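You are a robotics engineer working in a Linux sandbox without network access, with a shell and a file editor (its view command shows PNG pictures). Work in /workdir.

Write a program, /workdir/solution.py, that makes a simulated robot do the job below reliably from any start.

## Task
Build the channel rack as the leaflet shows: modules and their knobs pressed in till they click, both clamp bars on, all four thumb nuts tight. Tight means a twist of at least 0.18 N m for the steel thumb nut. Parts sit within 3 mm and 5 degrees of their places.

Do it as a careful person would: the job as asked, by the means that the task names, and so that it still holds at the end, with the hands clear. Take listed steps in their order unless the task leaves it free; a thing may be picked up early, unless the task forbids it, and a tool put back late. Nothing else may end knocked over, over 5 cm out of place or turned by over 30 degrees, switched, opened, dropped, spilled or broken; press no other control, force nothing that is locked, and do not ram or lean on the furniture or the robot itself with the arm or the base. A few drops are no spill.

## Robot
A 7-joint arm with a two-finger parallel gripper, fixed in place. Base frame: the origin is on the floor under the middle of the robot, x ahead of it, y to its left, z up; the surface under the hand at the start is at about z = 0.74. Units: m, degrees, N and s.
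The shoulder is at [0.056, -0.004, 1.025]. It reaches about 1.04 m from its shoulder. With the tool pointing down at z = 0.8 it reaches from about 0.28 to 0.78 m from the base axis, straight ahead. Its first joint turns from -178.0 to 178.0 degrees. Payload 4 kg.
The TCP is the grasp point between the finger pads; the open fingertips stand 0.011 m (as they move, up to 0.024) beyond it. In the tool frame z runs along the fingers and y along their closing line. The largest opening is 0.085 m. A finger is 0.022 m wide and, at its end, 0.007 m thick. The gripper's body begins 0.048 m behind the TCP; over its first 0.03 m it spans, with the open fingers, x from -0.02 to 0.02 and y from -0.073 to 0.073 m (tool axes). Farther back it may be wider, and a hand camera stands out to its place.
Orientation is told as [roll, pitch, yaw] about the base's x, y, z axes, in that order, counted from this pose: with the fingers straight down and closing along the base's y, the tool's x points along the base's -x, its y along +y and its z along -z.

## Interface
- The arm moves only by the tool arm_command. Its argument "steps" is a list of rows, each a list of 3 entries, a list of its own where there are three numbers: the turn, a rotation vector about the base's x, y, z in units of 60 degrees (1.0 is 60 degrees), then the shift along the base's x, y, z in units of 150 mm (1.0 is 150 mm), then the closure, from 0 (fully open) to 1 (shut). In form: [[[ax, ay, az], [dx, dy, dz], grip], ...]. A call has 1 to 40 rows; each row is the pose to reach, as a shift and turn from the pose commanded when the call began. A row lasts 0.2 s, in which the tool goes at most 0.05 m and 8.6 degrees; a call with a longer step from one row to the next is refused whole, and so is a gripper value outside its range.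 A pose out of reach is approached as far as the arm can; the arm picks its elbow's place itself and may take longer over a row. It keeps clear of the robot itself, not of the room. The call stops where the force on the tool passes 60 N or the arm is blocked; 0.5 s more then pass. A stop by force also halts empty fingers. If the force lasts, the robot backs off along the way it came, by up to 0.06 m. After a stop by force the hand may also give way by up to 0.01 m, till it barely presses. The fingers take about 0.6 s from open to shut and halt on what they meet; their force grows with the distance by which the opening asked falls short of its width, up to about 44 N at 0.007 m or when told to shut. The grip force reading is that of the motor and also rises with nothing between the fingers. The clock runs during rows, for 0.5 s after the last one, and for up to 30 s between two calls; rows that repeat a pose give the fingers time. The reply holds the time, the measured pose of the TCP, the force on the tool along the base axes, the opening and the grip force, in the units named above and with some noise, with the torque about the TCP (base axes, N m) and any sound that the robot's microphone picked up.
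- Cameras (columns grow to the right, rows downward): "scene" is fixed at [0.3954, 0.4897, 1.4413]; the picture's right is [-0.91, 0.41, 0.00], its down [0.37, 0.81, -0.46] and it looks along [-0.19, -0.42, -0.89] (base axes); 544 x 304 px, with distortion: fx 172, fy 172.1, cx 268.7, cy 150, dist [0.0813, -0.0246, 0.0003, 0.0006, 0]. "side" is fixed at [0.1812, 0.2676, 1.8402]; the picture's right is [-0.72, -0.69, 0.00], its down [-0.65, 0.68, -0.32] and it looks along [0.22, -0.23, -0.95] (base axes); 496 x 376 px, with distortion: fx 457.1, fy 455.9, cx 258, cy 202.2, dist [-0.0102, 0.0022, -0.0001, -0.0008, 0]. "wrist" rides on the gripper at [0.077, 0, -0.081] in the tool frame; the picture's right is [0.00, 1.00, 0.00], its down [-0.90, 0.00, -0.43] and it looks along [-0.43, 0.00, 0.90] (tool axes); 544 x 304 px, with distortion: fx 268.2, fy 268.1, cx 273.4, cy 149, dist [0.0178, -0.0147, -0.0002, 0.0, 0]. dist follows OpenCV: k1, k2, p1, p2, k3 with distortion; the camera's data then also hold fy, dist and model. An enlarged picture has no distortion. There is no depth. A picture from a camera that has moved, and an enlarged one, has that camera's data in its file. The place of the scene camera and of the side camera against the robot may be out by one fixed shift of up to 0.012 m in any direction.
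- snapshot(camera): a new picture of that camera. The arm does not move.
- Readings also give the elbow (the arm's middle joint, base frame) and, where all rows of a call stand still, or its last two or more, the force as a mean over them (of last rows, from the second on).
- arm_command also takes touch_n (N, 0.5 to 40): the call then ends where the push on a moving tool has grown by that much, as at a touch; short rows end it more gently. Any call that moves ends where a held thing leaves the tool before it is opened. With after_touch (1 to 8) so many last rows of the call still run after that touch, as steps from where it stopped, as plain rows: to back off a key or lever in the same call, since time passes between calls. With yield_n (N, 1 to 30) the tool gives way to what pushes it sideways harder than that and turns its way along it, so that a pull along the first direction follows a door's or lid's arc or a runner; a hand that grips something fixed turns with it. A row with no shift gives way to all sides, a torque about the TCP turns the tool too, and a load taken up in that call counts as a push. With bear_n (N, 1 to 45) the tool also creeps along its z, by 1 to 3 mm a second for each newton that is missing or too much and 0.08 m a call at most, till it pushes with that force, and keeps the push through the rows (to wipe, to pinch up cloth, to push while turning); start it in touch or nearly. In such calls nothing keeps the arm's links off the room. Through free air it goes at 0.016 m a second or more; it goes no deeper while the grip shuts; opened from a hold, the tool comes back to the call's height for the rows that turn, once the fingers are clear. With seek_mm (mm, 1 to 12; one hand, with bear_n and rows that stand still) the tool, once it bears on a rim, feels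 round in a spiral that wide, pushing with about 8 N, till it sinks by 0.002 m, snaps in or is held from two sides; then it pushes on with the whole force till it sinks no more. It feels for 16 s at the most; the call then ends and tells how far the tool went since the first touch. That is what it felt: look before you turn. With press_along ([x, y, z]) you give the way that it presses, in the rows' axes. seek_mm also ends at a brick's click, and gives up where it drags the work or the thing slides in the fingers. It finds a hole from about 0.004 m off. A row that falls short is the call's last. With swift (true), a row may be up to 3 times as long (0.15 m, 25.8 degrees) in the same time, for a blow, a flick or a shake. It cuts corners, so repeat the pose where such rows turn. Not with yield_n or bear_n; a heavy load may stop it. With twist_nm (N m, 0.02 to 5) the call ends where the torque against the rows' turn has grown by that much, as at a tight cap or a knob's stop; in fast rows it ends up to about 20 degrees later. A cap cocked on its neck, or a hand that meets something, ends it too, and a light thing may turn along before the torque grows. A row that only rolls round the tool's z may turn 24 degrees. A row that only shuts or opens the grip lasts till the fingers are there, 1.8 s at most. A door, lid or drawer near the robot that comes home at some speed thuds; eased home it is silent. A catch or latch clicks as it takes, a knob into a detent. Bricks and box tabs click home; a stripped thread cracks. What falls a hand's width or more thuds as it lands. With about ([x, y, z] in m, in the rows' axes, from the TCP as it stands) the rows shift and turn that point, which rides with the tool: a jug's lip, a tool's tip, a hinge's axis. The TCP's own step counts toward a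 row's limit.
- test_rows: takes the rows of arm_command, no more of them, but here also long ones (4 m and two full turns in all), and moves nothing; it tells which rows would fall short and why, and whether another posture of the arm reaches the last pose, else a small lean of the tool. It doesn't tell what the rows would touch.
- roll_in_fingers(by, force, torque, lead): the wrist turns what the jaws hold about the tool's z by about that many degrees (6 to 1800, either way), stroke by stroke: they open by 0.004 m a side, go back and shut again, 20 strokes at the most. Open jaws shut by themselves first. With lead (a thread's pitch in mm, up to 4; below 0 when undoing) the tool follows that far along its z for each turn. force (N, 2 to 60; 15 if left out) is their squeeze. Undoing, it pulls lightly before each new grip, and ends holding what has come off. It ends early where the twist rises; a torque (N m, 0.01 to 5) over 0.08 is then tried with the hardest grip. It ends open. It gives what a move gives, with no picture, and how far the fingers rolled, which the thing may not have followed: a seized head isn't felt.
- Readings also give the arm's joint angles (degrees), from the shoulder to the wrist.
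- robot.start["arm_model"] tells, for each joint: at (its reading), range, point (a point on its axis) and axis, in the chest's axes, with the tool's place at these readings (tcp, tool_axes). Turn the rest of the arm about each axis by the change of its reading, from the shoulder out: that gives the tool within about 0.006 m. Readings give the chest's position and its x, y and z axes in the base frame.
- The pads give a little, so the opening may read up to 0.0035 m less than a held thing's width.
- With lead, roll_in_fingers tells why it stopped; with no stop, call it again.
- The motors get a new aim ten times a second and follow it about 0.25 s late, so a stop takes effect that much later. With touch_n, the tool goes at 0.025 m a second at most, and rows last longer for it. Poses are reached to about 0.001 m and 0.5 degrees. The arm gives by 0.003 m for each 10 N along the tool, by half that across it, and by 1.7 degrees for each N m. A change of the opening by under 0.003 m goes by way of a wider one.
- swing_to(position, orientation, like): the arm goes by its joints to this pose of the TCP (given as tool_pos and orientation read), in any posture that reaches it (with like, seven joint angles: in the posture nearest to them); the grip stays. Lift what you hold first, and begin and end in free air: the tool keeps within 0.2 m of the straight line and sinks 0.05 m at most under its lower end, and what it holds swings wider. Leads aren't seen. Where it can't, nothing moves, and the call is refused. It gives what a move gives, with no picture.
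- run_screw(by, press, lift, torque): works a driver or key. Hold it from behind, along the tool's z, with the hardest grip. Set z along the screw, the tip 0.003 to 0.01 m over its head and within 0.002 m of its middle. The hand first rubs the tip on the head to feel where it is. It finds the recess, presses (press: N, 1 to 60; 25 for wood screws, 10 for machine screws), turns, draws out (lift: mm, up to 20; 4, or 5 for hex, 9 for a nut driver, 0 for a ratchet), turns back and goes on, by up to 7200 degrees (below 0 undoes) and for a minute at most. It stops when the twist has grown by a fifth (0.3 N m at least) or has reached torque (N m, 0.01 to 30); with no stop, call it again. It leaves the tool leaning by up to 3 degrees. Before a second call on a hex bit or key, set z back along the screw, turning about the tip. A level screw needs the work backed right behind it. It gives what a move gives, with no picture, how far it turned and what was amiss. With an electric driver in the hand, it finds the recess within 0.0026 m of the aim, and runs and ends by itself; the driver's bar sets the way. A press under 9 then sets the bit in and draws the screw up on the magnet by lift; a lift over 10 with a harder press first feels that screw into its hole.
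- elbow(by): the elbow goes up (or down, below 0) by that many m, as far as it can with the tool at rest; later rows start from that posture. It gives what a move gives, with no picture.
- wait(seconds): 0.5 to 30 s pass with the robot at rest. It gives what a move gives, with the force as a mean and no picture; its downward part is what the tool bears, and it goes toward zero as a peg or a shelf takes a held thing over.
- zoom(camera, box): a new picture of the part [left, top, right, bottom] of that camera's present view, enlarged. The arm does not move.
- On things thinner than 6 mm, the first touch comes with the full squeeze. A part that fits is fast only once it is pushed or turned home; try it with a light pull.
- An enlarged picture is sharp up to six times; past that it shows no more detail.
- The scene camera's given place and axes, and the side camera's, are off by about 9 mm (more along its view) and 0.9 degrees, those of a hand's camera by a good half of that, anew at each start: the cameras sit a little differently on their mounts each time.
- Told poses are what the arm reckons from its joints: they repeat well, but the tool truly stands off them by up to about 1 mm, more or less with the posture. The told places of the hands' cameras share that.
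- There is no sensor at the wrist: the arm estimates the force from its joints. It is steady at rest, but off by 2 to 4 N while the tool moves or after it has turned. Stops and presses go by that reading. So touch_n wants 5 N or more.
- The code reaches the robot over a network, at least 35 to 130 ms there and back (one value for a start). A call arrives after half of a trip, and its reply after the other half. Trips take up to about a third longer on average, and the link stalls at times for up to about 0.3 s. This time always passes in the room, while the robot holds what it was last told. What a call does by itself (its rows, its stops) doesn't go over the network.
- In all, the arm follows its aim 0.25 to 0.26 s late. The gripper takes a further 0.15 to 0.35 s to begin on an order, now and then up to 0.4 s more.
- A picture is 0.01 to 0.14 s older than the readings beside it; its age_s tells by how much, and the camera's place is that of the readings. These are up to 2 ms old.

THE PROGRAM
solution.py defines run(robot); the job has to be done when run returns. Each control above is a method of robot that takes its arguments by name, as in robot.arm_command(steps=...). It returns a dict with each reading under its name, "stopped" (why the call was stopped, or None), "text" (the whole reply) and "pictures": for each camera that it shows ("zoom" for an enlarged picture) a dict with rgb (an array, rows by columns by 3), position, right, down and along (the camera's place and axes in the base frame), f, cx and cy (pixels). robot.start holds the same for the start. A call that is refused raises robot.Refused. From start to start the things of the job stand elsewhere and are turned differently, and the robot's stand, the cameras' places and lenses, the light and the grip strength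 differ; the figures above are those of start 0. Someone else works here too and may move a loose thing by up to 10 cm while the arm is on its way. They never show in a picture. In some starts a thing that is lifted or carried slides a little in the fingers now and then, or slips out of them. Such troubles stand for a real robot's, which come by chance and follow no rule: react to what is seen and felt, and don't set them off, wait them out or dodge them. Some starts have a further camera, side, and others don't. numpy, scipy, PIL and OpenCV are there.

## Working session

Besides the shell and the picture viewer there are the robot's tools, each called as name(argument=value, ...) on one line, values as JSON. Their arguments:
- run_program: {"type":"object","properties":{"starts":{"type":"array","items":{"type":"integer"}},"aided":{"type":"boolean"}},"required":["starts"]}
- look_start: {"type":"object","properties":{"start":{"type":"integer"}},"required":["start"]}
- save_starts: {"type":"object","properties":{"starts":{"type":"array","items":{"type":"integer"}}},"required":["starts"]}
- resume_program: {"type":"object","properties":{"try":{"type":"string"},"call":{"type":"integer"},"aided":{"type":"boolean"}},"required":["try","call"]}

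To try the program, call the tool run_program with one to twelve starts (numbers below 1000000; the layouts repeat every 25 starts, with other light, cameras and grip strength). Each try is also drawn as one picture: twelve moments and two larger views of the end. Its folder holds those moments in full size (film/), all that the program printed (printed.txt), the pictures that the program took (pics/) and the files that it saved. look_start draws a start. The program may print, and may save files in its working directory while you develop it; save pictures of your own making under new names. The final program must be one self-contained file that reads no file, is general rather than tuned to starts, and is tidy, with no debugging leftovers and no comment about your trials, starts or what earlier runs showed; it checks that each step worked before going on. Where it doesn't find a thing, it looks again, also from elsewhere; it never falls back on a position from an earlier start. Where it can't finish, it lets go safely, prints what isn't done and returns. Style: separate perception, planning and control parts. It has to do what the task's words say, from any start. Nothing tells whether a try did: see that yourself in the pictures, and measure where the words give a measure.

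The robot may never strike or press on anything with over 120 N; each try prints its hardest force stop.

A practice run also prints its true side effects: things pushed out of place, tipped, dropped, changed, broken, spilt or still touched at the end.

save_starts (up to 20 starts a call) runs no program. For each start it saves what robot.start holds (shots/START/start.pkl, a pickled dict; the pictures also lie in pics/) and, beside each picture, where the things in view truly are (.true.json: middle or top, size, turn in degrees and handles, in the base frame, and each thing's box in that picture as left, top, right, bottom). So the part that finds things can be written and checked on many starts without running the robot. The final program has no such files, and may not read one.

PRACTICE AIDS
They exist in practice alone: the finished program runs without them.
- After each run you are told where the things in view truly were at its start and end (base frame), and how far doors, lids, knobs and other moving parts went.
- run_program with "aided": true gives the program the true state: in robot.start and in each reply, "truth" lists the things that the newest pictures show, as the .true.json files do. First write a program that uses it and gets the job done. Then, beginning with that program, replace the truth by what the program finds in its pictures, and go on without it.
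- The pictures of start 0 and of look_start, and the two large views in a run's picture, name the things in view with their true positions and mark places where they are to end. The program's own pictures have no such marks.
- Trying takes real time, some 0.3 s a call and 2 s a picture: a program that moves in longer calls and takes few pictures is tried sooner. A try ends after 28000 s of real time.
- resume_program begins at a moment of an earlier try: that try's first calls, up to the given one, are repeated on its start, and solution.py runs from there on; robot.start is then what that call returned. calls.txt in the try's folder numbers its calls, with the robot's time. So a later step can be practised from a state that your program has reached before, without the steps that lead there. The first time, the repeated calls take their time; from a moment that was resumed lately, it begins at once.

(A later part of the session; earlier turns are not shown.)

```bash
cd /workdir; cat src/00_head.py src/10_parts.py
```

```text
"""Builds the channel rack: seven modules, six knobs, two clamp bars and four thumb nuts.

The file has four parts: geometry and part drawings, perception, planning, and control.
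Lengths are in metres and angles in degrees unless a name says otherwise. A pose is a 4x4 matrix.
"""
import contextlib
import copy
import functools
import itertools
from dataclasses import dataclass, replace

import cv2
import numpy as np
from scipy.optimize import least_squares, linear_sum_assignment
from scipy.spatial import ConvexHull
from scipy.spatial.transform import Rotation

# ======================================================================================
# Geometry
# ======================================================================================

MM = 0.001
UP = np.array([0.0, 0.0, 1.0])


def pose(rotation=np.eye(3), position=(0.0, 0.0, 0.0)):
    out = np.eye(4)
    out[:3, :3] = rotation
    out[:3, 3] = position
    return out


def shift(x=0.0, y=0.0, z=0.0):
    return pose(position=(x, y, z))


def turn(axis, degrees):
    """Pose that turns about the named axis."""
    c, s = np.cos(np.radians(degrees)), np.sin(np.radians(degrees))
    i = ("xyz".index(axis) + 1) % 3
    j = (i + 1) % 3
    out = np.eye(4)
    out[i, i], out[i, j], out[j, i], out[j, j] = c, -s, s, c
    return out


def upright(position, yaw=0.0):
    return shift(*position) @ turn("z", yaw)


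def inverse(frame):
    return pose(frame[:3, :3].T, -frame[:3, :3].T @ frame[:3, 3])


def apply(frame, points):
    return np.asarray(points, float) @ frame[:3, :3].T + frame[:3, 3]


def from_twist(twist):
    """Pose from a shift and a rotation vector in radians."""
    return pose(cv2.Rodrigues(np.array(twist[3:], float))[0], twist[:3])


def to_twist(frame):
    return np.r_[frame[:3, 3], Rotation.from_matrix(frame[:3, :3]).as_rotvec()]


def unit(vectors):
    return vectors / np.maximum(np.linalg.norm(vectors, axis=-1, keepdims=True), 1e-12)


def wrap(degrees):
    return (degrees + 180.0) % 360.0 - 180.0


def bearing(vector):
    return float(np.degrees(np.arctan2(vector[1], vector[0])))


def yaw_of(frame):
    return bearing(frame[:3, 0])


def tilt_of(frame):
    return float(np.degrees(np.arccos(np.clip(frame[2, 2], -1.0, 1.0))))


def apart(a, b):
    """Horizontal distance between two poses."""
    return float(np.linalg.norm(a[:2, 3] - b[:2, 3]))


def angle_between(a, b):
    return float(np.degrees(np.linalg.norm(to_twist(inverse(a) @ b)[3:])))


def raised(frame, height):
    return shift(z=height) @ frame


def hand_pose(position, heading, lean=0.0):
    """Tool pose with the camera toward `heading` and the fingers swung that way by `lean`."""
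    return upright(position, heading) @ turn("y", -lean) @ turn("x", 180.0)


# ======================================================================================
# Drawings of the parts and of the hand
# ======================================================================================
# Rack frame: middle of its top face, x along the row as read from the front, y to the back.
# A module's frame is the middle of its face plate, y toward the label. Knobs, bars and nuts have
# theirs in the middle of the top face.

LEAFLET_ORDER = ("white", "red", "yellow", "blue", "orange", "purple", "green")
KNOB_COLOURS = LEAFLET_ORDER[1:]

TABLE_HEIGHT = 0.74

RACK = np.array([354.0, 144.0, 63.0]) * MM
SLOT = np.array([38.0, 102.0]) * MM
SLOT_PITCH = 42 * MM
STUD_AT = np.array([162.0, 60.0]) * MM
STUD_RADIUS, STUD_HEIGHT = 3 * MM, 27 * MM
COLLAR_RADIUS, COLLAR_HEIGHT = 8 * MM, 3 * MM

PLATE = np.array([41.0, 128.0, 3.0]) * MM
MODULE_BODY = np.array([37.0, 100.0]) * MM
MODULE_HEIGHT, MODULE_CHAMFER = 53 * MM, 25 * MM
HANDLE = np.array([12.0, 24.0, 22.0]) * MM
HANDLE_Y = -34 * MM
SHAFT_Y, SHAFT_RADIUS, SHAFT_HEIGHT = 18 * MM, 3 * MM, 13 * MM
DIAL_Y, DIAL_RADIUS, DOT_RADIUS = 18.2 * MM, 14.6 * MM, 0.95 * MM
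LAMP_Y, LAMP_RADIUS = 24.2 * MM, 3.9 * MM

KNOB_RADIUS, KNOB_HEIGHT = 10 * MM, 18 * MM
KNOB_CAP_RADIUS, KNOB_FACE_RADIUS, KNOB_RIM_RADIUS, KNOB_FOOT_RADIUS = 5 * MM, 8.5 * MM, 9.45 * MM, 10.45 * MM
BAR = np.array([348.0, 16.0, 10.0]) * MM
BAR_HOLE_RADIUS = 4.2 * MM
REST, BATTEN, BATTEN_X = np.array([360.0, 90.0, 8.0]) * MM, np.array([10.0, 90.0, 8.0]) * MM, 100 * MM
BAR_REST_Y, BAR_REST_HEIGHT = 25 * MM, REST[2] + BATTEN[2] + BAR[2]
NUT_RADIUS, NUT_FACE_RADIUS, NUT_HOLE_RADIUS = 12.9 * MM, 12.5 * MM, 3.2 * MM
BOSS_RADIUS = 7.5 * MM
NUT_HEIGHT, KNURL_HEIGHT, THREAD_PITCH, THREAD_TRAVEL = 15 * MM, 11 * MM, 1 * MM, 6 * MM
TRAY, TRAY_WALL, TRAY_FLOOR = np.array([235.0, 335.0, 12.0]) * MM, 2.5 * MM, 4 * MM
LEAFLET, LEAFLET_SLOPE = np.array([424.0, 305.0]) * MM, 60.0

FULL_OPENING = 85.3 * MM
FINGER_HALF_WIDTH = 11 * MM
CAMERA_MOUNT = shift(0.077, 0.0, -0.0812) @ turn("y", -25.5) @ turn("z", 90.0)


def slot_x(index):
    return (index - 3) * SLOT_PITCH


def fingertip(opening):
    """How far the fingertips stand beyond the grasp point; the linkage swings them out as they shut."""
    return float(np.sqrt(0.0575 ** 2 - (0.037 - (FULL_OPENING - opening) / 2) ** 2)) - 0.033


def both_sides(blocks):
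    return np.array(blocks + [((low[0], -high[1], low[2]), (high[0], -low[1], high[2])) for low, high in blocks])


def finger_blocks(opening):
    """Boxes (low corner, high corner) in the tool frame that enclose both fingers."""
    tip, half = fingertip(opening), opening / 2
    return both_sides([((-0.011, half, tip - 0.018), (0.011, half + 0.0072, tip)),
                       ((-0.011, half, tip - 0.038), (0.011, half + 0.0135, tip - 0.018)),
                       ((-0.0145, half + 0.002, tip - 0.046), (0.0145, half + 0.022, tip - 0.038)),
                       ((-0.020, 0.006 + half / 2, -0.075), (0.020, half + 0.033, tip - 0.045))])


def body_blocks(opening):
    """Boxes for the rest of the hand: finger links, palm, camera and wrist."""
    tip, half = fingertip(opening), opening / 2
    links = both_sides([((-0.020, 0.0, -0.095), (0.020, 0.046 + 0.55 * half, tip - 0.062)),
                        ((-0.020, 0.0, -0.095), (0.020, 0.064 + 0.1 * half, tip - 0.080))])
    return np.concatenate([links, [((-0.038, -0.048, -0.170), (0.038, 0.048, -0.075)),
                                   ((0.035, -0.065, -0.135), (0.110, 0.065, -0.060)),
                                   ((-0.055, -0.055, -0.360), (0.055, 0.055, -0.170))]])


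def hand_blocks(opening):
    return np.concatenate([finger_blocks(opening), body_blocks(opening)])


def centred(size, x=0.0, y=0.0, top=0.0):
    """A box of the given size whose top face has its middle at the given place."""
    return (x - size[0] / 2, y - size[1] / 2, top - size[2]), (x + size[0] / 2, y + size[1] / 2, top)


BLOCKS = {
    "module": np.array([centred(PLATE), centred((*MODULE_BODY, MODULE_HEIGHT)), centred(HANDLE, 0, HANDLE_Y, HANDLE[2]),
                        centred((2 * SHAFT_RADIUS, 2 * SHAFT_RADIUS, SHAFT_HEIGHT), 0, SHAFT_Y, SHAFT_HEIGHT)]),
    "knob": np.array([centred((2 * KNOB_RADIUS, 2 * KNOB_RADIUS, KNOB_HEIGHT))]),
    "nut": np.array([centred((2 * NUT_RADIUS, 2 * NUT_RADIUS, NUT_HEIGHT))]),
    "bar": np.array([centred(BAR)]),
}
HEIGHT = {"module": MODULE_HEIGHT, "knob": KNOB_HEIGHT, "nut": NUT_HEIGHT, "bar": BAR[2]}
FITTED_HEIGHT = {"module": PLATE[2], "knob": PLATE[2] + 3 * MM + KNOB_HEIGHT, "bar": PLATE[2] + BAR[2],
                 "nut": PLATE[2] + BAR[2] + NUT_HEIGHT}


def corners(low, high):
    return np.array(list(itertools.product(*zip(low, high))))


def fill(blocks, step=5 * MM):
    """Points that fill the boxes."""
    counts = [np.ceil(np.subtract(high, low) / step).astype(int) + 1 for low, high in blocks]
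    return np.vstack([list(itertools.product(*map(np.linspace, low, high, count)))
                      for (low, high), count in zip(blocks, counts)])


def top_points(blocks, step=5 * MM):
    """Points that cover the top faces of the boxes."""
    return fill([((*low[:2], high[2]), high) for low, high in blocks], step)


def extent(kind, frame, margin=10 * MM):
    """The corners of a box round a part."""
    return apply(frame, corners(BLOCKS[kind][:, 0].min(axis=0) - margin, BLOCKS[kind][:, 1].max(axis=0) + margin))


# An outline is an array with a point and the edge's direction there in each row.


def line(a, b, step=2 * MM, least=2):
    a, b = np.array(a, float), np.array(b, float)
    count = max(least, int(np.linalg.norm(b - a) / step))
    where = (np.arange(count)[:, None] + 0.5) / count
    return np.c_[a + where * (b - a), np.tile(unit(b - a), (count, 1))]


def rectangle(width, depth, x=0.0, y=0.0, z=0.0, step=2 * MM, trim=1.5 * MM):
    w, d = width / 2, depth / 2
    return np.vstack([line((x - w + trim, y + s * d, z), (x + w - trim, y + s * d, z), step) for s in (-1, 1)]
                     + [line((x + s * w, y - d + trim, z), (x + s * w, y + d - trim, z), step) for s in (-1, 1)])


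def circle(radius, x=0.0, y=0.0, z=0.0, count=40):
    angle = np.linspace(0, 2 * np.pi, count, endpoint=False)
    c, s, o = np.cos(angle), np.sin(angle), np.zeros(count)
    return np.c_[x + radius * c, y + radius * s, z + o, -s, c, o]


def facing(outline, eye, centre=(0.0, 0.0)):
    """The rows of a closed level outline whose outer side is turned to the eye."""
    normal = np.c_[outline[:, 4], -outline[:, 3]]
    normal *= np.sign(np.sum(normal * (outline[:, :2] - centre), axis=1))[:, None]
    return np.sum(normal * (eye[:2] - outline[:, :2]), axis=1) > 0


def flanks(radius, x, y, low, high, eye, step=1 * MM):
    """The two sides of an upright cylinder as the eye sees them."""
    toward = eye[:2] - (x, y)
    if np.linalg.norm(toward) < 0.2 * abs(eye[2] - high):
        return np.zeros((0, 6))
    side = radius * unit(np.array([-toward[1], toward[0]]))
    return np.vstack([line((x + s * side[0], y + s * side[1], low), (x + s * side[0], y + s * side[1], high), step)
                      for s in (-1, 1)])


def hidden(points, eye, low, high):
    """Which points a box hides from the eye."""
    ray = eye - points
    ray = np.where(np.abs(ray) < 1e-9, 1e-9, ray)
    a, b = (np.array(low) - points) / ray, (np.array(high) - points) / ray
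    enter, leave = np.minimum(a, b).max(axis=1), np.maximum(a, b).min(axis=1)
    return (enter < leave) & (leave > 1e-3) & (enter < 1.0)


def plate_outline(eye):
    return rectangle(*PLATE[:2])


def module_outline(eye):
    top, bottom = rectangle(*PLATE[:2]), rectangle(*PLATE[:2], z=-PLATE[2])
    edges = np.vstack([top, bottom[facing(bottom, eye)]])
    low, high = np.array([-7 * MM, HANDLE_Y - 13 * MM, 0.0]), np.array([7 * MM, HANDLE_Y + 13 * MM, HANDLE[2] + MM])
    return edges[~hidden(edges[:, :3], eye, low, high)]


def handle_outline(eye):
    return rectangle(*(HANDLE[:2] - 0.6 * MM), y=HANDLE_Y, z=HANDLE[2] - 0.3 * MM, step=1 * MM)


def whole_module_outline(eye):
    return np.vstack([module_outline(eye), handle_outline(eye)])


def dial_outline(eye):
    dots = [circle(DOT_RADIUS, DIAL_RADIUS * np.sin(angle), DIAL_Y + DIAL_RADIUS * np.cos(angle), count=8)
            for angle in np.radians(np.linspace(-135.0, 135.0, 11))]
    return np.vstack(dots)


def lamp_outline(eye):
    return circle(LAMP_RADIUS, y=LAMP_Y, count=48)


def joined(*shapes):
    return lambda eye: np.vstack([shape(eye) for shape in shapes])


def placed(shape, frame):
    """The outline of a shape that stands at `frame`."""
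    def outline(eye):
        rows = shape(apply(inverse(frame), eye))
        return np.c_[apply(frame, rows[:, :3]), rows[:, 3:] @ frame[:3, :3].T]
    return outline


def knob_face_outline(eye):
    return np.vstack([circle(KNOB_CAP_RADIUS), circle(KNOB_RIM_RADIUS)])


def nut_face_outline(eye):
    return np.vstack([circle(NUT_HOLE_RADIUS), circle(NUT_FACE_RADIUS)])


def knob_outline(eye):
    foot = circle(KNOB_FOOT_RADIUS, z=-KNOB_HEIGHT, count=32)
    return np.vstack([circle(KNOB_CAP_RADIUS), circle(KNOB_FACE_RADIUS, count=16),
                      circle(KNOB_RIM_RADIUS, z=-1 * MM, count=32), foot[facing(foot, eye)]])


def nut_outline(eye):
    return np.vstack([circle(NUT_HOLE_RADIUS, count=32), circle(NUT_FACE_RADIUS, count=48),
                      flanks(NUT_RADIUS, 0.0, 0.0, -KNURL_HEIGHT, 0.0, eye, 2 * MM)])


def bar_outline(eye):
    ends = [line((s * BAR[0] / 2, -6.5 * MM, 0), (s * BAR[0] / 2, 6.5 * MM, 0), 1 * MM) for s in (-1, 1)]
    holes = [circle(BAR_HOLE_RADIUS, x=s * STUD_AT[0], count=28) for s in (-1, 1)]
    return np.vstack([rectangle(*BAR[:2], step=4 * MM)] + ends + holes)


def bar_side_outline(eye):
    ends = [line((s * BAR[0] / 2, -4 * MM, 0), (s * BAR[0] / 2, 4 * MM, 0), least=24) for s in (-1, 1)]
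    return np.vstack([rectangle(BAR[0], BAR[2], step=5 * MM)] + ends)


def tray_outline(eye):
    return np.vstack([rectangle(*(TRAY[:2] - inset), step=4 * MM, trim=12 * MM) for inset in (0.0, 2 * TRAY_WALL)])


def leaflet_outline(eye):
    return rectangle(*LEAFLET, y=LEAFLET[1] / 2, step=4 * MM)


def rack_outline(filled=(), knobs=(), bars=()):
    """Outline of the rack with modules and knobs in the given slots and bars on the given sides (-1 is the front)."""
    case = [rectangle(*RACK[:2], step=3 * MM)]
    case += [rectangle(*SLOT, x=slot_x(i), step=3 * MM) for i in range(7) if i not in filled]
    case += [circle(COLLAR_RADIUS, sx * STUD_AT[0], sy * STUD_AT[1], COLLAR_HEIGHT, 24)
             for sx in (-1, 1) for sy in (-1, 1) if sy not in bars]
    case += [rectangle(*PLATE[:2], x=slot_x(i), z=PLATE[2], step=6 * MM) for i in filled]
    case += [circle(radius, slot_x(i), SHAFT_Y, FITTED_HEIGHT["knob"], 16)
             for i in knobs for radius in (KNOB_CAP_RADIUS, KNOB_FACE_RADIUS)]
    edges = np.vstack(case)
    covers = [((-BAR[0] / 2, s * STUD_AT[1] - BAR[1] / 2, 0.0), (BAR[0] / 2, s * STUD_AT[1] + BAR[1] / 2, 14 * MM))
              for s in bars]
    covers += [centred((17 * MM, 17 * MM, KNOB_HEIGHT), slot_x(i), SHAFT_Y, FITTED_HEIGHT["knob"] - MM) for i in knobs]

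    def outline(eye):
        seen = np.ones(len(edges), bool)
        for low, high in covers:
            seen &= ~hidden(edges[:, :3], eye, low, high)
        return edges[seen]
    return outline


class Solid:
    """A part as a few convex pieces. Called with an eye, it gives the outline from that side, whichever it is."""

    SKETCH_ROWS, SKETCH_STEP = 40, 10.0

    def __init__(self, pieces, step, knurled=False):
        self.hulls = [ConvexHull(piece) for piece in pieces]
        self.vertices = np.vstack(pieces)[ConvexHull(np.vstack(pieces)).vertices]
        self.middle = (self.vertices.min(axis=0) + self.vertices.max(axis=0)) / 2
        self.size = np.ptp(self.vertices, axis=0)
        inside = fill([(self.middle - self.size / 2 + 3 * MM, self.middle + self.size / 2 - 3 * MM)], self.size / 5)
        depths = [(inside @ hull.equations[:, :3].T + hull.equations[:, 3]).max(axis=1) for hull in self.hulls]
        self.core = inside[np.min(depths, axis=0) < -2 * MM][::3] - self.middle
        edges, normals, weights = [], [], []
        for hull in self.hulls:
            for (face, corner), other in np.ndenumerate(hull.neighbors):
                pair = hull.equations[[face, other], :3]
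                if face < other and pair[0] @ pair[1] < 0.9999:
                    a, b = hull.points[np.delete(hull.simplices[face], corner)]
                    edges.append(line(a, b, step, least=1))
                    normals += [pair] * len(edges[-1])
                    weights += [np.linalg.norm(b - a) ** 0.6 / len(edges[-1])] * len(edges[-1])
        self.edges, self.normals, self.weights = np.vstack(edges), np.array(normals), np.array(weights)
        self.sharp = np.sum(self.normals[:, 0] * self.normals[:, 1], axis=1) < 0.8
        self.ribs = knurled & ~self.sharp & (np.linalg.norm(self.edges[:, :2], axis=1) > 0.45 * self.size[0])

    def __call__(self, eye):
        return self.edges[self.visible(eye, self.sharp)]

    def visible(self, eye, creases):
        """The rows of the silhouette, and those of the given creases that are turned to the eye."""
        lit = np.sum(self.normals * (eye - self.edges[:, :3])[:, None], axis=2) > 0
        rows = np.flatnonzero(np.where(creases, lit.any(axis=1), lit[:, 0] != lit[:, 1]))
        return rows[~self.hides(self.edges[rows, :3], eye)]

    def hides(self, points, eye):
        out = np.zeros(len(points), bool)
        for hull in self.hulls:
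            normals, offsets = hull.equations[:, :3].T, hull.equations[:, 3] + 0.1 * MM
            rate = (eye - points) @ normals
            rate[np.abs(rate) < 1e-9] = 1e-9
            crossing = -(points @ normals + offsets) / rate
            out |= np.where(rate < 0, crossing, 0.0).max(axis=1) < np.where(rate < 0, 1.0, crossing).min(axis=1)
        return out

    def sketch(self, toward):
        """A few outline points, their directions, and points just inside and just outside the silhouette.

        Short edges get more than their share of the points, since they tell more.
        """
        def spread(weights):
            return np.searchsorted(np.cumsum(weights) / weights.sum(), (np.arange(self.SKETCH_ROWS) + 0.5) / self.SKETCH_ROWS)

        eye = self.middle + 0.4 * toward
        visible = self.visible(eye, self.sharp | self.ribs)
        points, along = np.hsplit(self.edges[visible], 2)
        across = np.cross(along, unit(eye - points))
        lengths, across = self.weights[visible] * np.linalg.norm(across, axis=1), 0.08 * np.median(self.size) * unit(across)
        left, right = (self.hides(2 * probes - eye, eye) for probes in (points + across, points - across))
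        rows, border = spread(lengths), spread(lengths * (left != right))
        points, inward = points - self.middle, np.where(left[:, None], across, -across)
        return points[rows], along[rows], (points + inward)[border], (points - inward)[border]

    def sketches(self):
        return np.array([[self.sketch(apply(turn("z", azimuth) @ turn("y", polar), UP))
                          for azimuth in np.arange(-180.0, 181.0, self.SKETCH_STEP)]
                         for polar in np.arange(0.0, 181.0, self.SKETCH_STEP)], np.float32)

    def sketched(self, directions):
        """The nearest of the stored sketches for each of many directions."""
        x, y, z = directions.T
        angles = np.degrees([np.arctan2(np.hypot(x, y), z), np.arctan2(y, x) + np.pi])
        return self.sketches[tuple(np.round(angles / self.SKETCH_STEP).astype(int))]


def turned(*rings, x=0.0, y=0.0, count=24):
    """The corners of a round piece with the given (radius, height) rings."""
    return np.vstack([circle(radius, x, y, z, count)[:, :3] for radius, z in rings])


def spot(radius, z, x=0.0):
    """A round mark or hole on a level face."""
    return turned((radius, z - 0.2 * MM), (radius, z + 0.2 * MM), x=x, count=12)


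MODULE_PROFILE = ((-MODULE_BODY[1] / 2, -PLATE[2]), (MODULE_BODY[1] / 2, -PLATE[2]), (-MODULE_BODY[1] / 2, -MODULE_HEIGHT),
                  (MODULE_BODY[1] / 2, MODULE_CHAMFER - MODULE_HEIGHT), (MODULE_BODY[1] / 2 - MODULE_CHAMFER, -MODULE_HEIGHT))
SOLIDS = {
    "module": Solid([corners(*BLOCKS["module"][0]), corners(*BLOCKS["module"][2]),
                     np.array([(side * MODULE_BODY[0] / 2, y, z) for side in (-1, 1) for y, z in MODULE_PROFILE])], 4 * MM),
    "knob": Solid([turned((KNOB_FACE_RADIUS, 0.0), (KNOB_RIM_RADIUS, -1 * MM), (KNOB_FOOT_RADIUS, -KNOB_HEIGHT)),
                   spot(KNOB_CAP_RADIUS, 0.0), spot(SHAFT_RADIUS, -KNOB_HEIGHT)], 2 * MM),
    "nut": Solid([turned((NUT_FACE_RADIUS, 0.0), (NUT_FACE_RADIUS, -KNURL_HEIGHT)),
                  turned((BOSS_RADIUS, -KNURL_HEIGHT), (BOSS_RADIUS, -NUT_HEIGHT), count=16),
                  spot(NUT_HOLE_RADIUS, 0.0), spot(NUT_HOLE_RADIUS, -NUT_HEIGHT)], 2 * MM, knurled=True),
    "bar": Solid([corners(*BLOCKS["bar"][0])]
                 + [spot(BAR_HOLE_RADIUS, z, side * STUD_AT[0]) for side in (-1, 1) for z in (0.0, -BAR[2])], 5 * MM),
}
```

```bash
cd /workdir; cat src/20_vision.py
```

```text
# ======================================================================================
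# Perception
# ======================================================================================


class View:
    """One undistorted picture of the hand camera, with the hand's pose when it was taken."""

    def __init__(self, picture, opening, correction=None):
        axes = np.c_[picture["right"], picture["down"], picture["along"]]
        self.told = pose(Rotation.from_matrix(axes).as_matrix(), picture["position"])
        self.tool = self.told @ inverse(CAMERA_MOUNT)
        self.rgb = np.ascontiguousarray(picture["rgb"], np.float32)
        self.f, self.centre = float(picture["f"]), np.array([picture["cx"], picture["cy"]], float)
        self.opening = opening
        self.calibrate(correction)

    def calibrate(self, correction):
        """Applies the camera's true seat on its mount and masks the fingers."""
        self.camera = self.told if correction is None else self.told @ correction
        self.eye = self.camera[:3, 3]
        self.clear = np.ones(self.rgb.shape[:2], np.uint8)
        margin = 9 * MM if correction is None else 1.2 * MM
        for low, high in finger_blocks(self.opening):
            self.cover(self.tool, low - margin, high + margin)

    def copy(self):
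        """The same view with a mask of its own."""
        other = copy.copy(self)
        other.clear = self.clear.copy()
        return other

    def cover(self, frame, low, high):
        """Masks what a box hides."""
        self.cover_hull(apply(frame, corners(low, high)))

    def cover_hull(self, points):
        pixels, depth = self.project(points)
        if depth.min() > 0.005:
            cv2.fillConvexPoly(self.clear, cv2.convexHull(np.clip(pixels, -2e4, 2e4).astype(np.int32)), 0)

    def project(self, points):
        local = (np.asarray(points) - self.eye) @ self.camera[:3, :3]
        depth = local[..., 2]
        return self.centre + self.f * local[..., :2] / np.maximum(depth, 1e-3)[..., None], depth

    def sample(self, pixels, image=None):
        """Colours at the given pixels (rows by columns by 2) and whether they are in clear view."""
        grid = np.clip(pixels, -1e4, 1e4).astype(np.float32)
        colours = cv2.remap(self.rgb if image is None else image, grid, None, cv2.INTER_LINEAR,
                            borderMode=cv2.BORDER_REPLICATE)
        return colours, cv2.remap(self.clear, grid, None, cv2.INTER_NEAREST) > 0

    def colours(self, frame, points):
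        """Colours of those points of a frame that are in clear view."""
        colours, clear = self.sample(self.project(apply(frame, points))[0][None])
        return colours[clear]

    def pixel_size(self, point):
        return float(max(self.project(point)[1], 0.02)) / self.f

    def rectify(self, frame, half_x, half_y, cell):
        """The picture laid onto the frame's xy plane; rows run along y and the middle is its origin."""
        xs = np.arange(-round(half_x / cell), round(half_x / cell) + 1) * cell
        ys = np.arange(-round(half_y / cell), round(half_y / cell) + 1) * cell
        plane = frame[:3, 3] + xs[None, :, None] * frame[:3, 0] + ys[:, None, None] * frame[:3, 1]
        blur = 0.45 * cell / self.pixel_size(frame[:3, 3])
        image = cv2.GaussianBlur(self.rgb, (0, 0), blur) if blur > 0.5 else self.rgb
        pixels, depth = self.project(plane)
        colours, clear = self.sample(pixels, image)
        return colours, clear & (depth > 0.02)


def edge_field(image, clear):
    """Per cell, the edge's direction as a doubled-angle vector whose length saturates at 1."""
    smooth = cv2.GaussianBlur(image, (0, 0), 0.7)
    gx, gy = cv2.Sobel(smooth, cv2.CV_32F, 1, 0) / 8, cv2.Sobel(smooth, cv2.CV_32F, 0, 1) / 8
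    xx, yy, xy = (gx * gx).sum(axis=2), (gy * gy).sum(axis=2), (gx * gy).sum(axis=2)
    inner = cv2.erode(clear.astype(np.uint8), np.ones((3, 3), np.uint8)) > 0
    grain = np.median((xx + yy)[inner]) if inner.any() else 0.0
    weight = inner / (xx + yy + np.clip(12.0 * grain, 16.0, 150.0))
    return np.dstack([(xx - yy) * weight, 2 * xy * weight]).astype(np.float32)


def match_scores(edges, outline, eye, cell):
    """How well the outline, shifted to each cell, lies on edges of its own direction (-1 to 1)."""
    def flatten(points):
        return eye[:2] + (points[:, :2] - eye[:2]) * (eye[2] / (eye[2] - points[:, 2]))[:, None]

    spots = flatten(outline[:, :3])
    along = flatten(outline[:, :3] + 1e-4 * outline[:, 3:]) - spots
    doubled = 2 * np.arctan2(along[:, 1], along[:, 0]) + np.pi
    reach = np.ceil(np.abs(spots).max(axis=0) / cell).astype(int) + 1
    kernel = np.zeros((2 * reach[1] + 2, 2 * reach[0] + 2, 2), np.float32)
    place = spots / cell + reach
    base = np.floor(place).astype(int)
    for offset in itertools.product((0, 1), repeat=2):
        share = np.prod(1 - np.abs(place - base - offset), axis=1) / len(spots)
        np.add.at(kernel, (base[:, 1] + offset[1], base[:, 0] + offset[0]),
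                  share[:, None] * np.c_[np.cos(doubled), np.sin(doubled)])
    return sum(cv2.filter2D(edges[..., k], -1, kernel[..., k], anchor=tuple(int(r) for r in reach),
                            borderType=cv2.BORDER_CONSTANT) for k in (0, 1))


def search(views, shape, guess, radius, yaws=(0.0,), cell=None, count=1, spacing=20 * MM):
    """The best places of a shape in the guess's plane, as (score, pose), best first."""
    eye = apply(inverse(guess), views[0].eye)
    radius = np.broadcast_to(radius, 2)
    outlines = []
    for yaw in yaws:
        spin = turn("z", yaw)
        outline = shape(apply(inverse(spin), eye))
        outlines.append(np.c_[apply(spin, outline[:, :3]), apply(spin, outline[:, 3:])])
    half = np.abs(np.vstack(outlines)[:, :2]).max(axis=0) + 6 * MM + radius
    cell = cell or max(0.9 * views[0].pixel_size(guess[:3, 3]), half.max() / 220, 0.3 * MM)
    planes = [view.rectify(guess, half[0], half[1], cell) for view in views]
    edges = sum(edge_field(*plane) for plane in planes)
    edges /= np.maximum(np.sum([clear for _, clear in planes], axis=0), 1)[..., None]
    best, best_yaw = np.full(edges.shape[:2], -1.0, np.float32), np.zeros(edges.shape[:2], np.float32)
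    for yaw, outline in zip(yaws, outlines):
        scores = match_scores(edges, outline, eye, cell)
        best_yaw[scores > best] = yaw
        best = np.maximum(best, scores)
    ys, xs = (np.indices(best.shape) - np.array(best.shape)[:, None, None] // 2) * cell
    best[(np.abs(xs) > radius[0] + cell / 2) | (np.abs(ys) > radius[1] + cell / 2)] = -1.0
    found = []
    for _ in range(count):
        at = np.unravel_index(np.argmax(best), best.shape)
        found.append((float(best[at]), guess @ upright((xs[at], ys[at], 0.0), float(best_yaw[at]))))
        best[np.hypot(xs - xs[at], ys - ys[at]) < spacing] = -1.0
    return found


@dataclass
class Fit:
    """A fitted pose, the share of the visible outline that lies on edges, and the pictures' information."""
    pose: np.ndarray
    support: float
    seen: float
    information: np.ndarray


def edge_offsets(view, outline, frame, reach):
    """For each visible outline point: the offset to the nearest edge, its weight and its Jacobian."""
    points = apply(frame, outline[:, :3])
    pixels, depth = view.project(points)
    along = view.project(points + 1e-4 * outline[:, 3:] @ frame[:3, :3].T)[0] - pixels
    along = unit(along)
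    normal = np.c_[-along[:, 1], along[:, 0]]
    size = np.maximum(depth, 0.02) / view.f
    span = max(3, int(np.ceil(reach / np.median(size)))) + 3
    steps = np.arange(-span, span + 1.0)
    grid = pixels[:, None] + steps[None, :, None] * normal[:, None]
    strips = [view.sample(grid + side * along[:, None]) for side in (-1.5, 0.0, 1.5)]
    visible = strips[1][1][:, span - 3:span + 4].all(axis=1) & (depth > 0.02)
    slope = cv2.filter2D(sum(strip for strip, _ in strips) / 3, -1, np.array([[-1, -2.5, 0, 2.5, 1]], np.float32) / 9,
                         borderType=cv2.BORDER_REPLICATE)
    strength = np.linalg.norm(slope, axis=2) * strips[1][1]
    left, middle, right = strength[:, :-2], strength[:, 1:-1], strength[:, 2:]
    peak = (middle >= left) & (middle > right) & (middle > 3.0)
    where = steps[1:-1] + 0.5 * (left - right) / np.minimum(left - 2 * middle + right, -1e-6)
    width = np.maximum(reach / size, 1.2)[:, None]
    merit = peak * np.sqrt(middle) * np.exp(-0.5 * np.minimum((where / width) ** 2, 50.0)) * (np.abs(where) < 2 * width)
    rows, chosen = np.arange(len(points)), merit.argmax(axis=1)
    contrast = middle[rows, chosen]
    weight = (merit[rows, chosen] > 0) * contrast / (contrast + 8.0)

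    slant = np.sum(normal * (pixels - view.centre), axis=1) / view.f
    push = (np.c_[normal, -slant] @ view.camera[:3, :3].T @ frame[:3, :3]) / size[:, None]
    jacobian = np.c_[push, np.cross(outline[:, :3], push)]
    offset = np.where(weight > 0, where[rows, chosen], 0.0)
    return offset[visible], weight[visible], jacobian[visible], size[visible]


def fit_pose(views, shape, start, spread, prior=None, reaches=(1.5 * MM, 0.8 * MM, 0.5 * MM, 0.35 * MM)):
    """Refines a pose on the edges in the pictures.

    `spread` tells how far it may differ from `prior`: x, y, z in mm and three turns in degrees.
    """
    prior = start if prior is None else prior
    stiffness = np.diag(1 / np.r_[np.array(spread[:3]) * MM, np.radians(spread[3:])] ** 2)
    frame, support, seen, information = start, 0.0, 0.0, np.zeros((6, 6))
    for reach in reaches:
        outlines = [shape(apply(inverse(frame), view.eye)) for view in views]
        parts = [edge_offsets(view, outline, frame, reach) for view, outline in zip(views, outlines)]
        offset, weight, jacobian, size = (np.concatenate(column) for column in zip(*parts))
        if len(offset) < 8:
            return Fit(frame, 0.0, 0.0, np.zeros((6, 6)))
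        scale = np.maximum(0.5 * reach / size, 0.5)
        noise = np.maximum(0.4 * MM / size, 1.0)
        drift, step = to_twist(inverse(prior) @ frame), np.zeros(6)
        for _ in range(5):
            trust = weight / (1 + ((offset - jacobian @ step) / scale) ** 2) / noise ** 2
            information = jacobian.T @ (jacobian * trust[:, None])
            step = np.linalg.solve(information + stiffness, jacobian.T @ (trust * offset) - stiffness @ drift)
        frame = frame @ from_twist(step)
        support = float(np.mean((weight > 0) & (np.abs(offset - jacobian @ step) < np.maximum(noise, reach / size))))
        seen = len(offset) / max(len(outline) for outline in outlines)
    return Fit(frame, support, seen, information)


def calibrate_hand_camera(views, fits):
    """The camera's seat on its mount and the rack's pose, from fits of the rack in several views."""
    slack = np.diag(np.r_[[0.4 * MM] * 3, [0.0015] * 3] ** 2)
    seen = [inverse(view.camera) @ fit.pose for view, fit in zip(views, fits)]
    whiteners = [np.linalg.cholesky(np.linalg.inv(4 * np.linalg.inv(fit.information) + slack)).T for fit in fits]
    first = upright(fits[0].pose[:3, 3], yaw_of(fits[0].pose))

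    def unpack(x):
        return from_twist(x[:6] * 1e-3), first @ from_twist(np.r_[x[6:9], 0.0, 0.0, x[9]] * 1e-3)

    def misfit(x):
        correction, rack = unpack(x)
        return np.concatenate([whiten @ to_twist(inverse(view.told @ correction @ local) @ rack)
                               for view, local, whiten in zip(views, seen, whiteners)] + [x[:3] / 6.0, x[3:6] / 12.0])

    solution = least_squares(misfit, np.zeros(10), loss="soft_l1", f_scale=2.0)
    return *unpack(solution.x), float(np.sqrt(np.mean(solution.fun ** 2)))


# ---- Finding the parts ---------------------------------------------------------------


@dataclass(eq=False)
class Thing:
    """A part as last seen: its kind, pose, mean colour, how well it matched and the name of its colour.

    A fallen part does not stand as loose parts of its kind do.
    """
    kind: str
    pose: np.ndarray
    rgb: np.ndarray
    quality: float
    colour: str = ""
    fallen: bool = False

    def __str__(self):
        return f"{self.colour} {self.kind}".strip()


def ground_point(view, height, pixel):
    ray = view.camera[:3, :3] @ np.r_[(np.array(pixel) - view.centre) / view.f, 1.0]
    return view.eye + ray * (height - view.eye[2]) / min(ray[2], -0.3)


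def field_of_view(view, height):
    """The middle (as a level pose) and half sizes of what the view shows at the given height."""
    rows, columns = view.clear.shape
    middle = upright(ground_point(view, height, (columns / 2, rows / 2)), yaw_of(view.camera))
    ends = apply(inverse(middle), [ground_point(view, height, p) for p in corners((0, 0), (columns, rows))])
    low, high = np.clip(ends.min(axis=0), -0.4, 0.4), np.clip(ends.max(axis=0), -0.4, 0.4)
    return middle @ shift(*(low + high) / 2), (high - low)[:2] / 2


def showing(views, frame, points, share=0.7):
    """The views that show most of the given points."""
    return [view for view in views if len(view.colours(frame, points)) >= share * len(points)]


def chroma(rgb):
    return (np.max(rgb, axis=-1) - np.min(rgb, axis=-1)) / (np.max(rgb, axis=-1) + 10.0)


def hue(rgb):
    return float(cv2.cvtColor(np.array([[rgb]], np.float32), cv2.COLOR_RGB2HSV)[0, 0, 0])


def paint(views, frame, points):
    """The colour at the points in the view with the least glare, and how evenly they are coloured."""
    samples = [view.colours(frame, points) for view in views]
    samples = [sample for sample in samples if len(sample) > len(points) / 3]
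    if not samples:
        return np.zeros(3), 0.0
    middles = [np.median(sample, axis=0) for sample in samples]
    even = [np.mean(np.linalg.norm(sample - middle, axis=1) < 18 + 0.16 * np.linalg.norm(middle))
            for sample, middle in zip(samples, middles)]
    return max(middles, key=chroma), float(np.median(even))


def distinct(candidates, spacing):
    """The best of (score, pose) pairs that lie at least `spacing` apart."""
    kept = []
    for score, frame in sorted(candidates, key=lambda candidate: -candidate[0]):
        if all(apart(frame, other) > spacing for _, other in kept):
            kept.append((score, frame))
    return kept


def ring(radius, count=20):
    return circle(radius, count=count)[:, :3]


PAINT_SPOTS = {
    "module": MM * np.array([(x, y, 0) for x in (-16, 16) for y in range(-60, 11, 10)]
                            + [(x, y, 0) for x in (-16, -8, 0, 8, 16) for y in (60, -12, -59)]),
    "knob": ring(7.2 * MM),
    "nut": np.vstack([ring(6 * MM), ring(10 * MM)]),
    "bar": MM * np.array([(x, y, 0) for x in range(-150, 151, 20) for y in (-4, 4)]),
}


def check_module(views, score, frame):
    """The module at a candidate place, with its way round read from the handle, or None."""
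    views = showing(views, frame, PAINT_SPOTS["module"], 0.6)
    if paint(views, frame, PAINT_SPOTS["module"])[1] < 0.5:
        return None
    frame = fit_pose(views, plate_outline, frame, (10, 10, 1, 1, 1, 5), reaches=(3 * MM, 2 * MM, MM)).pose
    rgb, even = paint(views, frame, PAINT_SPOTS["module"])
    if even < 0.75:
        return None
    ways = [frame, frame @ turn("z", 180.0)]
    handles = [max(search([view], handle_outline, way, 2.5 * MM, cell=0.8 * MM)[0][0] for view in views)
               for way in ways]
    fit = fit_pose(views, whole_module_outline, ways[int(np.argmax(handles))], (10, 10, 0.5, 0.5, 0.5, 5),
                   reaches=(1.5 * MM, MM))
    if max(handles) < 0.35 or abs(handles[0] - handles[1]) < 0.15 or fit.support < 0.6:
        return None
    return Thing("module", fit.pose, rgb, (score + even + fit.support + max(handles)) / 4)


def check_round(kind, views, score, frame):
    """The knob or nut at a candidate place, or None."""
    views = showing(views, frame, PAINT_SPOTS[kind], 0.8)
    if not views:
        return None
    fit = fit_pose(views, knob_outline if kind == "knob" else nut_outline, frame, (5, 5, 1, 0.01, 0.01, 0.01),
                   reaches=(2 * MM, MM, MM))
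    rgb, even = paint(views, fit.pose, PAINT_SPOTS[kind])
    if kind == "knob":
        plausible = score > 0.62 and fit.support > 0.55 and chroma(rgb) > 0.12
    else:
        plausible = score > 0.75 and fit.support > 0.4 and chroma(rgb) < 0.24
    return Thing(kind, fit.pose, rgb, (score + even + fit.support) / 3) if plausible and even > 0.7 else None


def find_things(kind, views, table):
    """The upright modules, knobs or nuts that the views show, best first."""
    shape, yaws, cell = {"module": (plate_outline, np.arange(0.0, 180.0, 4.0), 2 * MM),
                         "knob": (knob_face_outline, (0.0,), MM), "nut": (nut_face_outline, (0.0,), MM)}[kind]
    candidates = []
    for view in views:
        middle, radius = field_of_view(view, table + TRAY_FLOOR / 2 + HEIGHT[kind])
        candidates += search([view], shape, middle, radius, yaws, cell, count=8, spacing=15 * cell)
    things = [check_module(views, score, frame) if kind == "module" else check_round(kind, views, score, frame)
              for score, frame in distinct([c for c in candidates if c[0] > 0.5], 3 * MM)]
    kept = []
    for thing in sorted(filter(None, things), key=lambda thing: -thing.quality):
        if all(apart(thing.pose, other.pose) > 17 * cell for other in kept):
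            kept.append(thing)
    return kept


FINE = (1.2 * MM, 0.7 * MM, 0.45 * MM, 0.3 * MM)


def outline_of(thing):
    if thing.kind == "module":
        return joined(whole_module_outline, lamp_outline if thing.colour == "white" else dial_outline)
    return {"knob": knob_outline, "nut": nut_outline, "bar": bar_outline}[thing.kind]


def measure(shape, view, expected, radius, spread, turns=(0.0,)):
    """A fit of a shape that lies within `radius` of the expected pose."""
    _, start = search([view], shape, expected, radius, turns)[0]
    return fit_pose([view], shape, start, spread, reaches=FINE)


def likeliest_slide(view, shape, pads):
    """Where a shape that sat at `pads` fits the picture best after sliding and swinging between the fingers."""
    scale = min(1.0, view.pixel_size(pads[:3, 3]) / (0.55 * MM))
    edges = edge_field(cv2.resize(view.rgb, None, fx=scale, fy=scale, interpolation=cv2.INTER_AREA),
                       cv2.resize(view.clear, None, fx=scale, fy=scale, interpolation=cv2.INTER_NEAREST))
    outline = shape(apply(inverse(pads), view.eye))
    offsets = MM * np.array([(x, 0.0, z) for x in np.arange(-9.0, 9.1, 0.75) for z in np.arange(-6.0, 14.1, 0.8)])
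    best = (-np.inf, pads)
    for angle in np.arange(-21.0, 21.1, 1.5):
        swung = pads @ turn("y", angle)
        points = apply(swung, outline[:, :3])
        along = view.project(points + 1e-4 * outline[:, 3:] @ swung[:3, :3].T)[0] - view.project(points)[0]
        doubled = 2 * np.arctan2(along[:, 1], along[:, 0]) + np.pi
        pixels = (view.project(points + (offsets @ pads[:3, :3].T)[:, None])[0] + 0.5) * scale - 0.5
        met = cv2.remap(edges, np.clip(pixels, -1e4, 1e4).astype(np.float32), None, cv2.INTER_LINEAR)
        scores = np.mean(met[..., 0] * np.cos(doubled) + met[..., 1] * np.sin(doubled), axis=1)
        scores -= 0.5 * np.linalg.norm(offsets, axis=1) + abs(angle) / 1000
        if scores.max() > best[0]:
            best = (scores.max(), pads @ shift(*offsets[scores.argmax()]) @ turn("y", angle))
    return best[1]


def measure_in_fingers(view, thing, seat):
    """A fit of a held part that was last known to sit at `seat` in the tool frame.

    Of a bar only the long edges show, and they don't tell how it has slid.
    """
    pads = view.tool @ shift(z=fingertip(view.opening) - 6 * MM)
    local = inverse(pads) @ view.tool @ seat
    shape = placed(outline_of(thing), local)
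    swing = 1.5 if thing.kind in ("module", "bar") else 0.4
    _, start = search([view], outline_of(thing), view.tool @ seat, (0.0, 2 * MM) if thing.kind == "bar" else 2 * MM)[0]
    fit = fit_pose([view], shape, start @ inverse(local), (1, 1, 0.4, 0.3, swing, 0.5), reaches=FINE)
    if thing.kind != "bar":
        slid = fit_pose([view], shape, likeliest_slide(view, shape, pads), (1, 1, 1, 0.3, swing, 0.5), reaches=FINE)
        fit = slid if slid.support > fit.support + 0.08 else fit
    return replace(fit, pose=fit.pose @ local)


def find_bars(views, near, radius, yaws):
    """The bars that lie level near the given pose."""
    bars = []
    for score, frame in search(views, bar_outline, near, radius, yaws, 1.5 * MM, count=2, spacing=18 * MM):
        fit = fit_pose(views, bar_outline, frame, (10, 10, 3, 0.01, 0.5, 5), reaches=(2 * MM, 1.5 * MM, 1.2 * MM))
        rgb, _ = paint(views, fit.pose, PAINT_SPOTS["bar"])
        if score > 0.7 and fit.support > 0.7 and chroma(rgb) < 0.24:
            bars.append(Thing("bar", fit.pose, rgb, score))
    return bars


def find_rack(view, outline, near):
    """The best fit of the rack in the view, with its front toward the side of `near`'s front."""
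    found = search([view], outline, near, (0.35, 0.2), np.arange(-90.0, 90.0, 2.0), 2.5 * MM, count=3)
    return max((fit_pose([view], outline, frame, (20, 20, 10, 1.5, 1.5, 3), reaches=np.array([4, 3, 2, 1.5, 1]) * MM)
                for _, frame in found), key=lambda fit: fit.support)


def find_trays(views, rack):
    """The poses of the trays' rims, at most one on either side of the rack."""
    trays = []
    for side in (-1, 1):
        middle = rack @ shift(side * 0.34, 0.0, TRAY[2] - RACK[2])
        score, frame = search(views, tray_outline, middle, (0.11, 0.15), np.arange(-24.0, 24.1, 0.5), 1.5 * MM)[0]
        near = showing(views, frame, tray_outline(None)[:, :3], 0.15)
        if score > 0.27 and near:
            starts = [frame @ shift(x * MM, y * MM) for x, y in itertools.product((-6, -3, 0, 3, 6), repeat=2)]
            fits = [fit_pose(near, tray_outline, start, (2, 2, 0.5, 0.01, 0.01, 1), reaches=(1.5 * MM, MM)) for start in starts]
            trays.append(max(fits, key=lambda fit: fit.support).pose)
    return trays


class Room:
    """For each spot of the table, how far round it the pictures show plain, empty surface."""

    HALF, CELL = (0.6, 0.3), 2 * MM

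    def __init__(self, views, rack):
        self.frame = rack @ shift(z=TRAY_FLOOR - RACK[2])
        planes = [view.rectify(self.frame, *self.HALF, self.CELL) for view in views]
        seen = np.sum([clear for _, clear in planes], axis=0)
        edges = sum(np.linalg.norm(edge_field(*plane), axis=2) for plane in planes) / np.maximum(seen, 1)
        plain = (cv2.GaussianBlur(edges, (0, 0), 1.0) < 0.22) & (seen > 0)
        self.radius = cv2.distanceTransform(plain.astype(np.uint8), cv2.DIST_L2, 5) * self.CELL

    def at(self, points):
        cells = np.round((apply(inverse(self.frame), points)[:, :2] + self.HALF) / self.CELL).astype(int)
        return self.radius[cells[:, 1], cells[:, 0]]


def find_leaflet(view, rack):
    """The pose of the leaflet's foot, or None."""
    guesses = [rack @ upright((0.0, y, -RACK[2]), yaw) @ turn("x", LEAFLET_SLOPE)
               for y in np.arange(0.09, 0.26, 0.012) for yaw in np.arange(-12.0, 12.1, 3.0)]
    _, frame = max((search([view], leaflet_outline, guess, (0.13, 6 * MM), cell=3 * MM)[0] for guess in guesses),
                   key=lambda found: found[0])
    fit = fit_pose([view], leaflet_outline, frame, (30, 3, 30, 1, 8, 1), reaches=(8 * MM, 5 * MM, 3 * MM, 2 * MM, MM))
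    return fit.pose if fit.support > 0.7 else None


HUES = {"red": 5.0, "orange": 23.0, "yellow": 48.0, "green": 122.0, "blue": 221.0, "purple": 276.0}


def washed_out(rgb):
    """Whether a warm colour is so bright that its hue can't be trusted."""
    return rgb[0] > 248.0 and chroma(rgb) > 0.1 and 30.0 < hue(rgb) < 70.0


def colour_cost(rgb, name):
    if name == "white":
        return 400.0 * max(chroma(rgb) - 0.15, 0.0) + 0.5 * max(120.0 - np.max(rgb), 0.0)
    return abs(wrap(hue(rgb) - HUES[name])) + 400.0 * max(0.24 - chroma(rgb), 0.0)


def name_colours(things, names):
    """Gives each name to at most one of the things, and returns those that got one."""
    others = [name for name in LEAFLET_ORDER if name not in names]
    things = [thing for thing in things if min(colour_cost(thing.rgb, name) for name in names)
              < min([colour_cost(thing.rgb, name) + 12.0 for name in others] + [60.0])]
    if not things:
        return []
    costs = np.array([[min(colour_cost(thing.rgb, name), 60.0) ** 2 + 400.0 * (1.0 - thing.quality) for name in names]
                      for thing in things])
    named = []
    for row, column in zip(*linear_sum_assignment(costs)):
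        if colour_cost(things[row].rgb, names[column]) < 60.0:
            things[row].colour = names[column]
            named.append(things[row])
    return named
```

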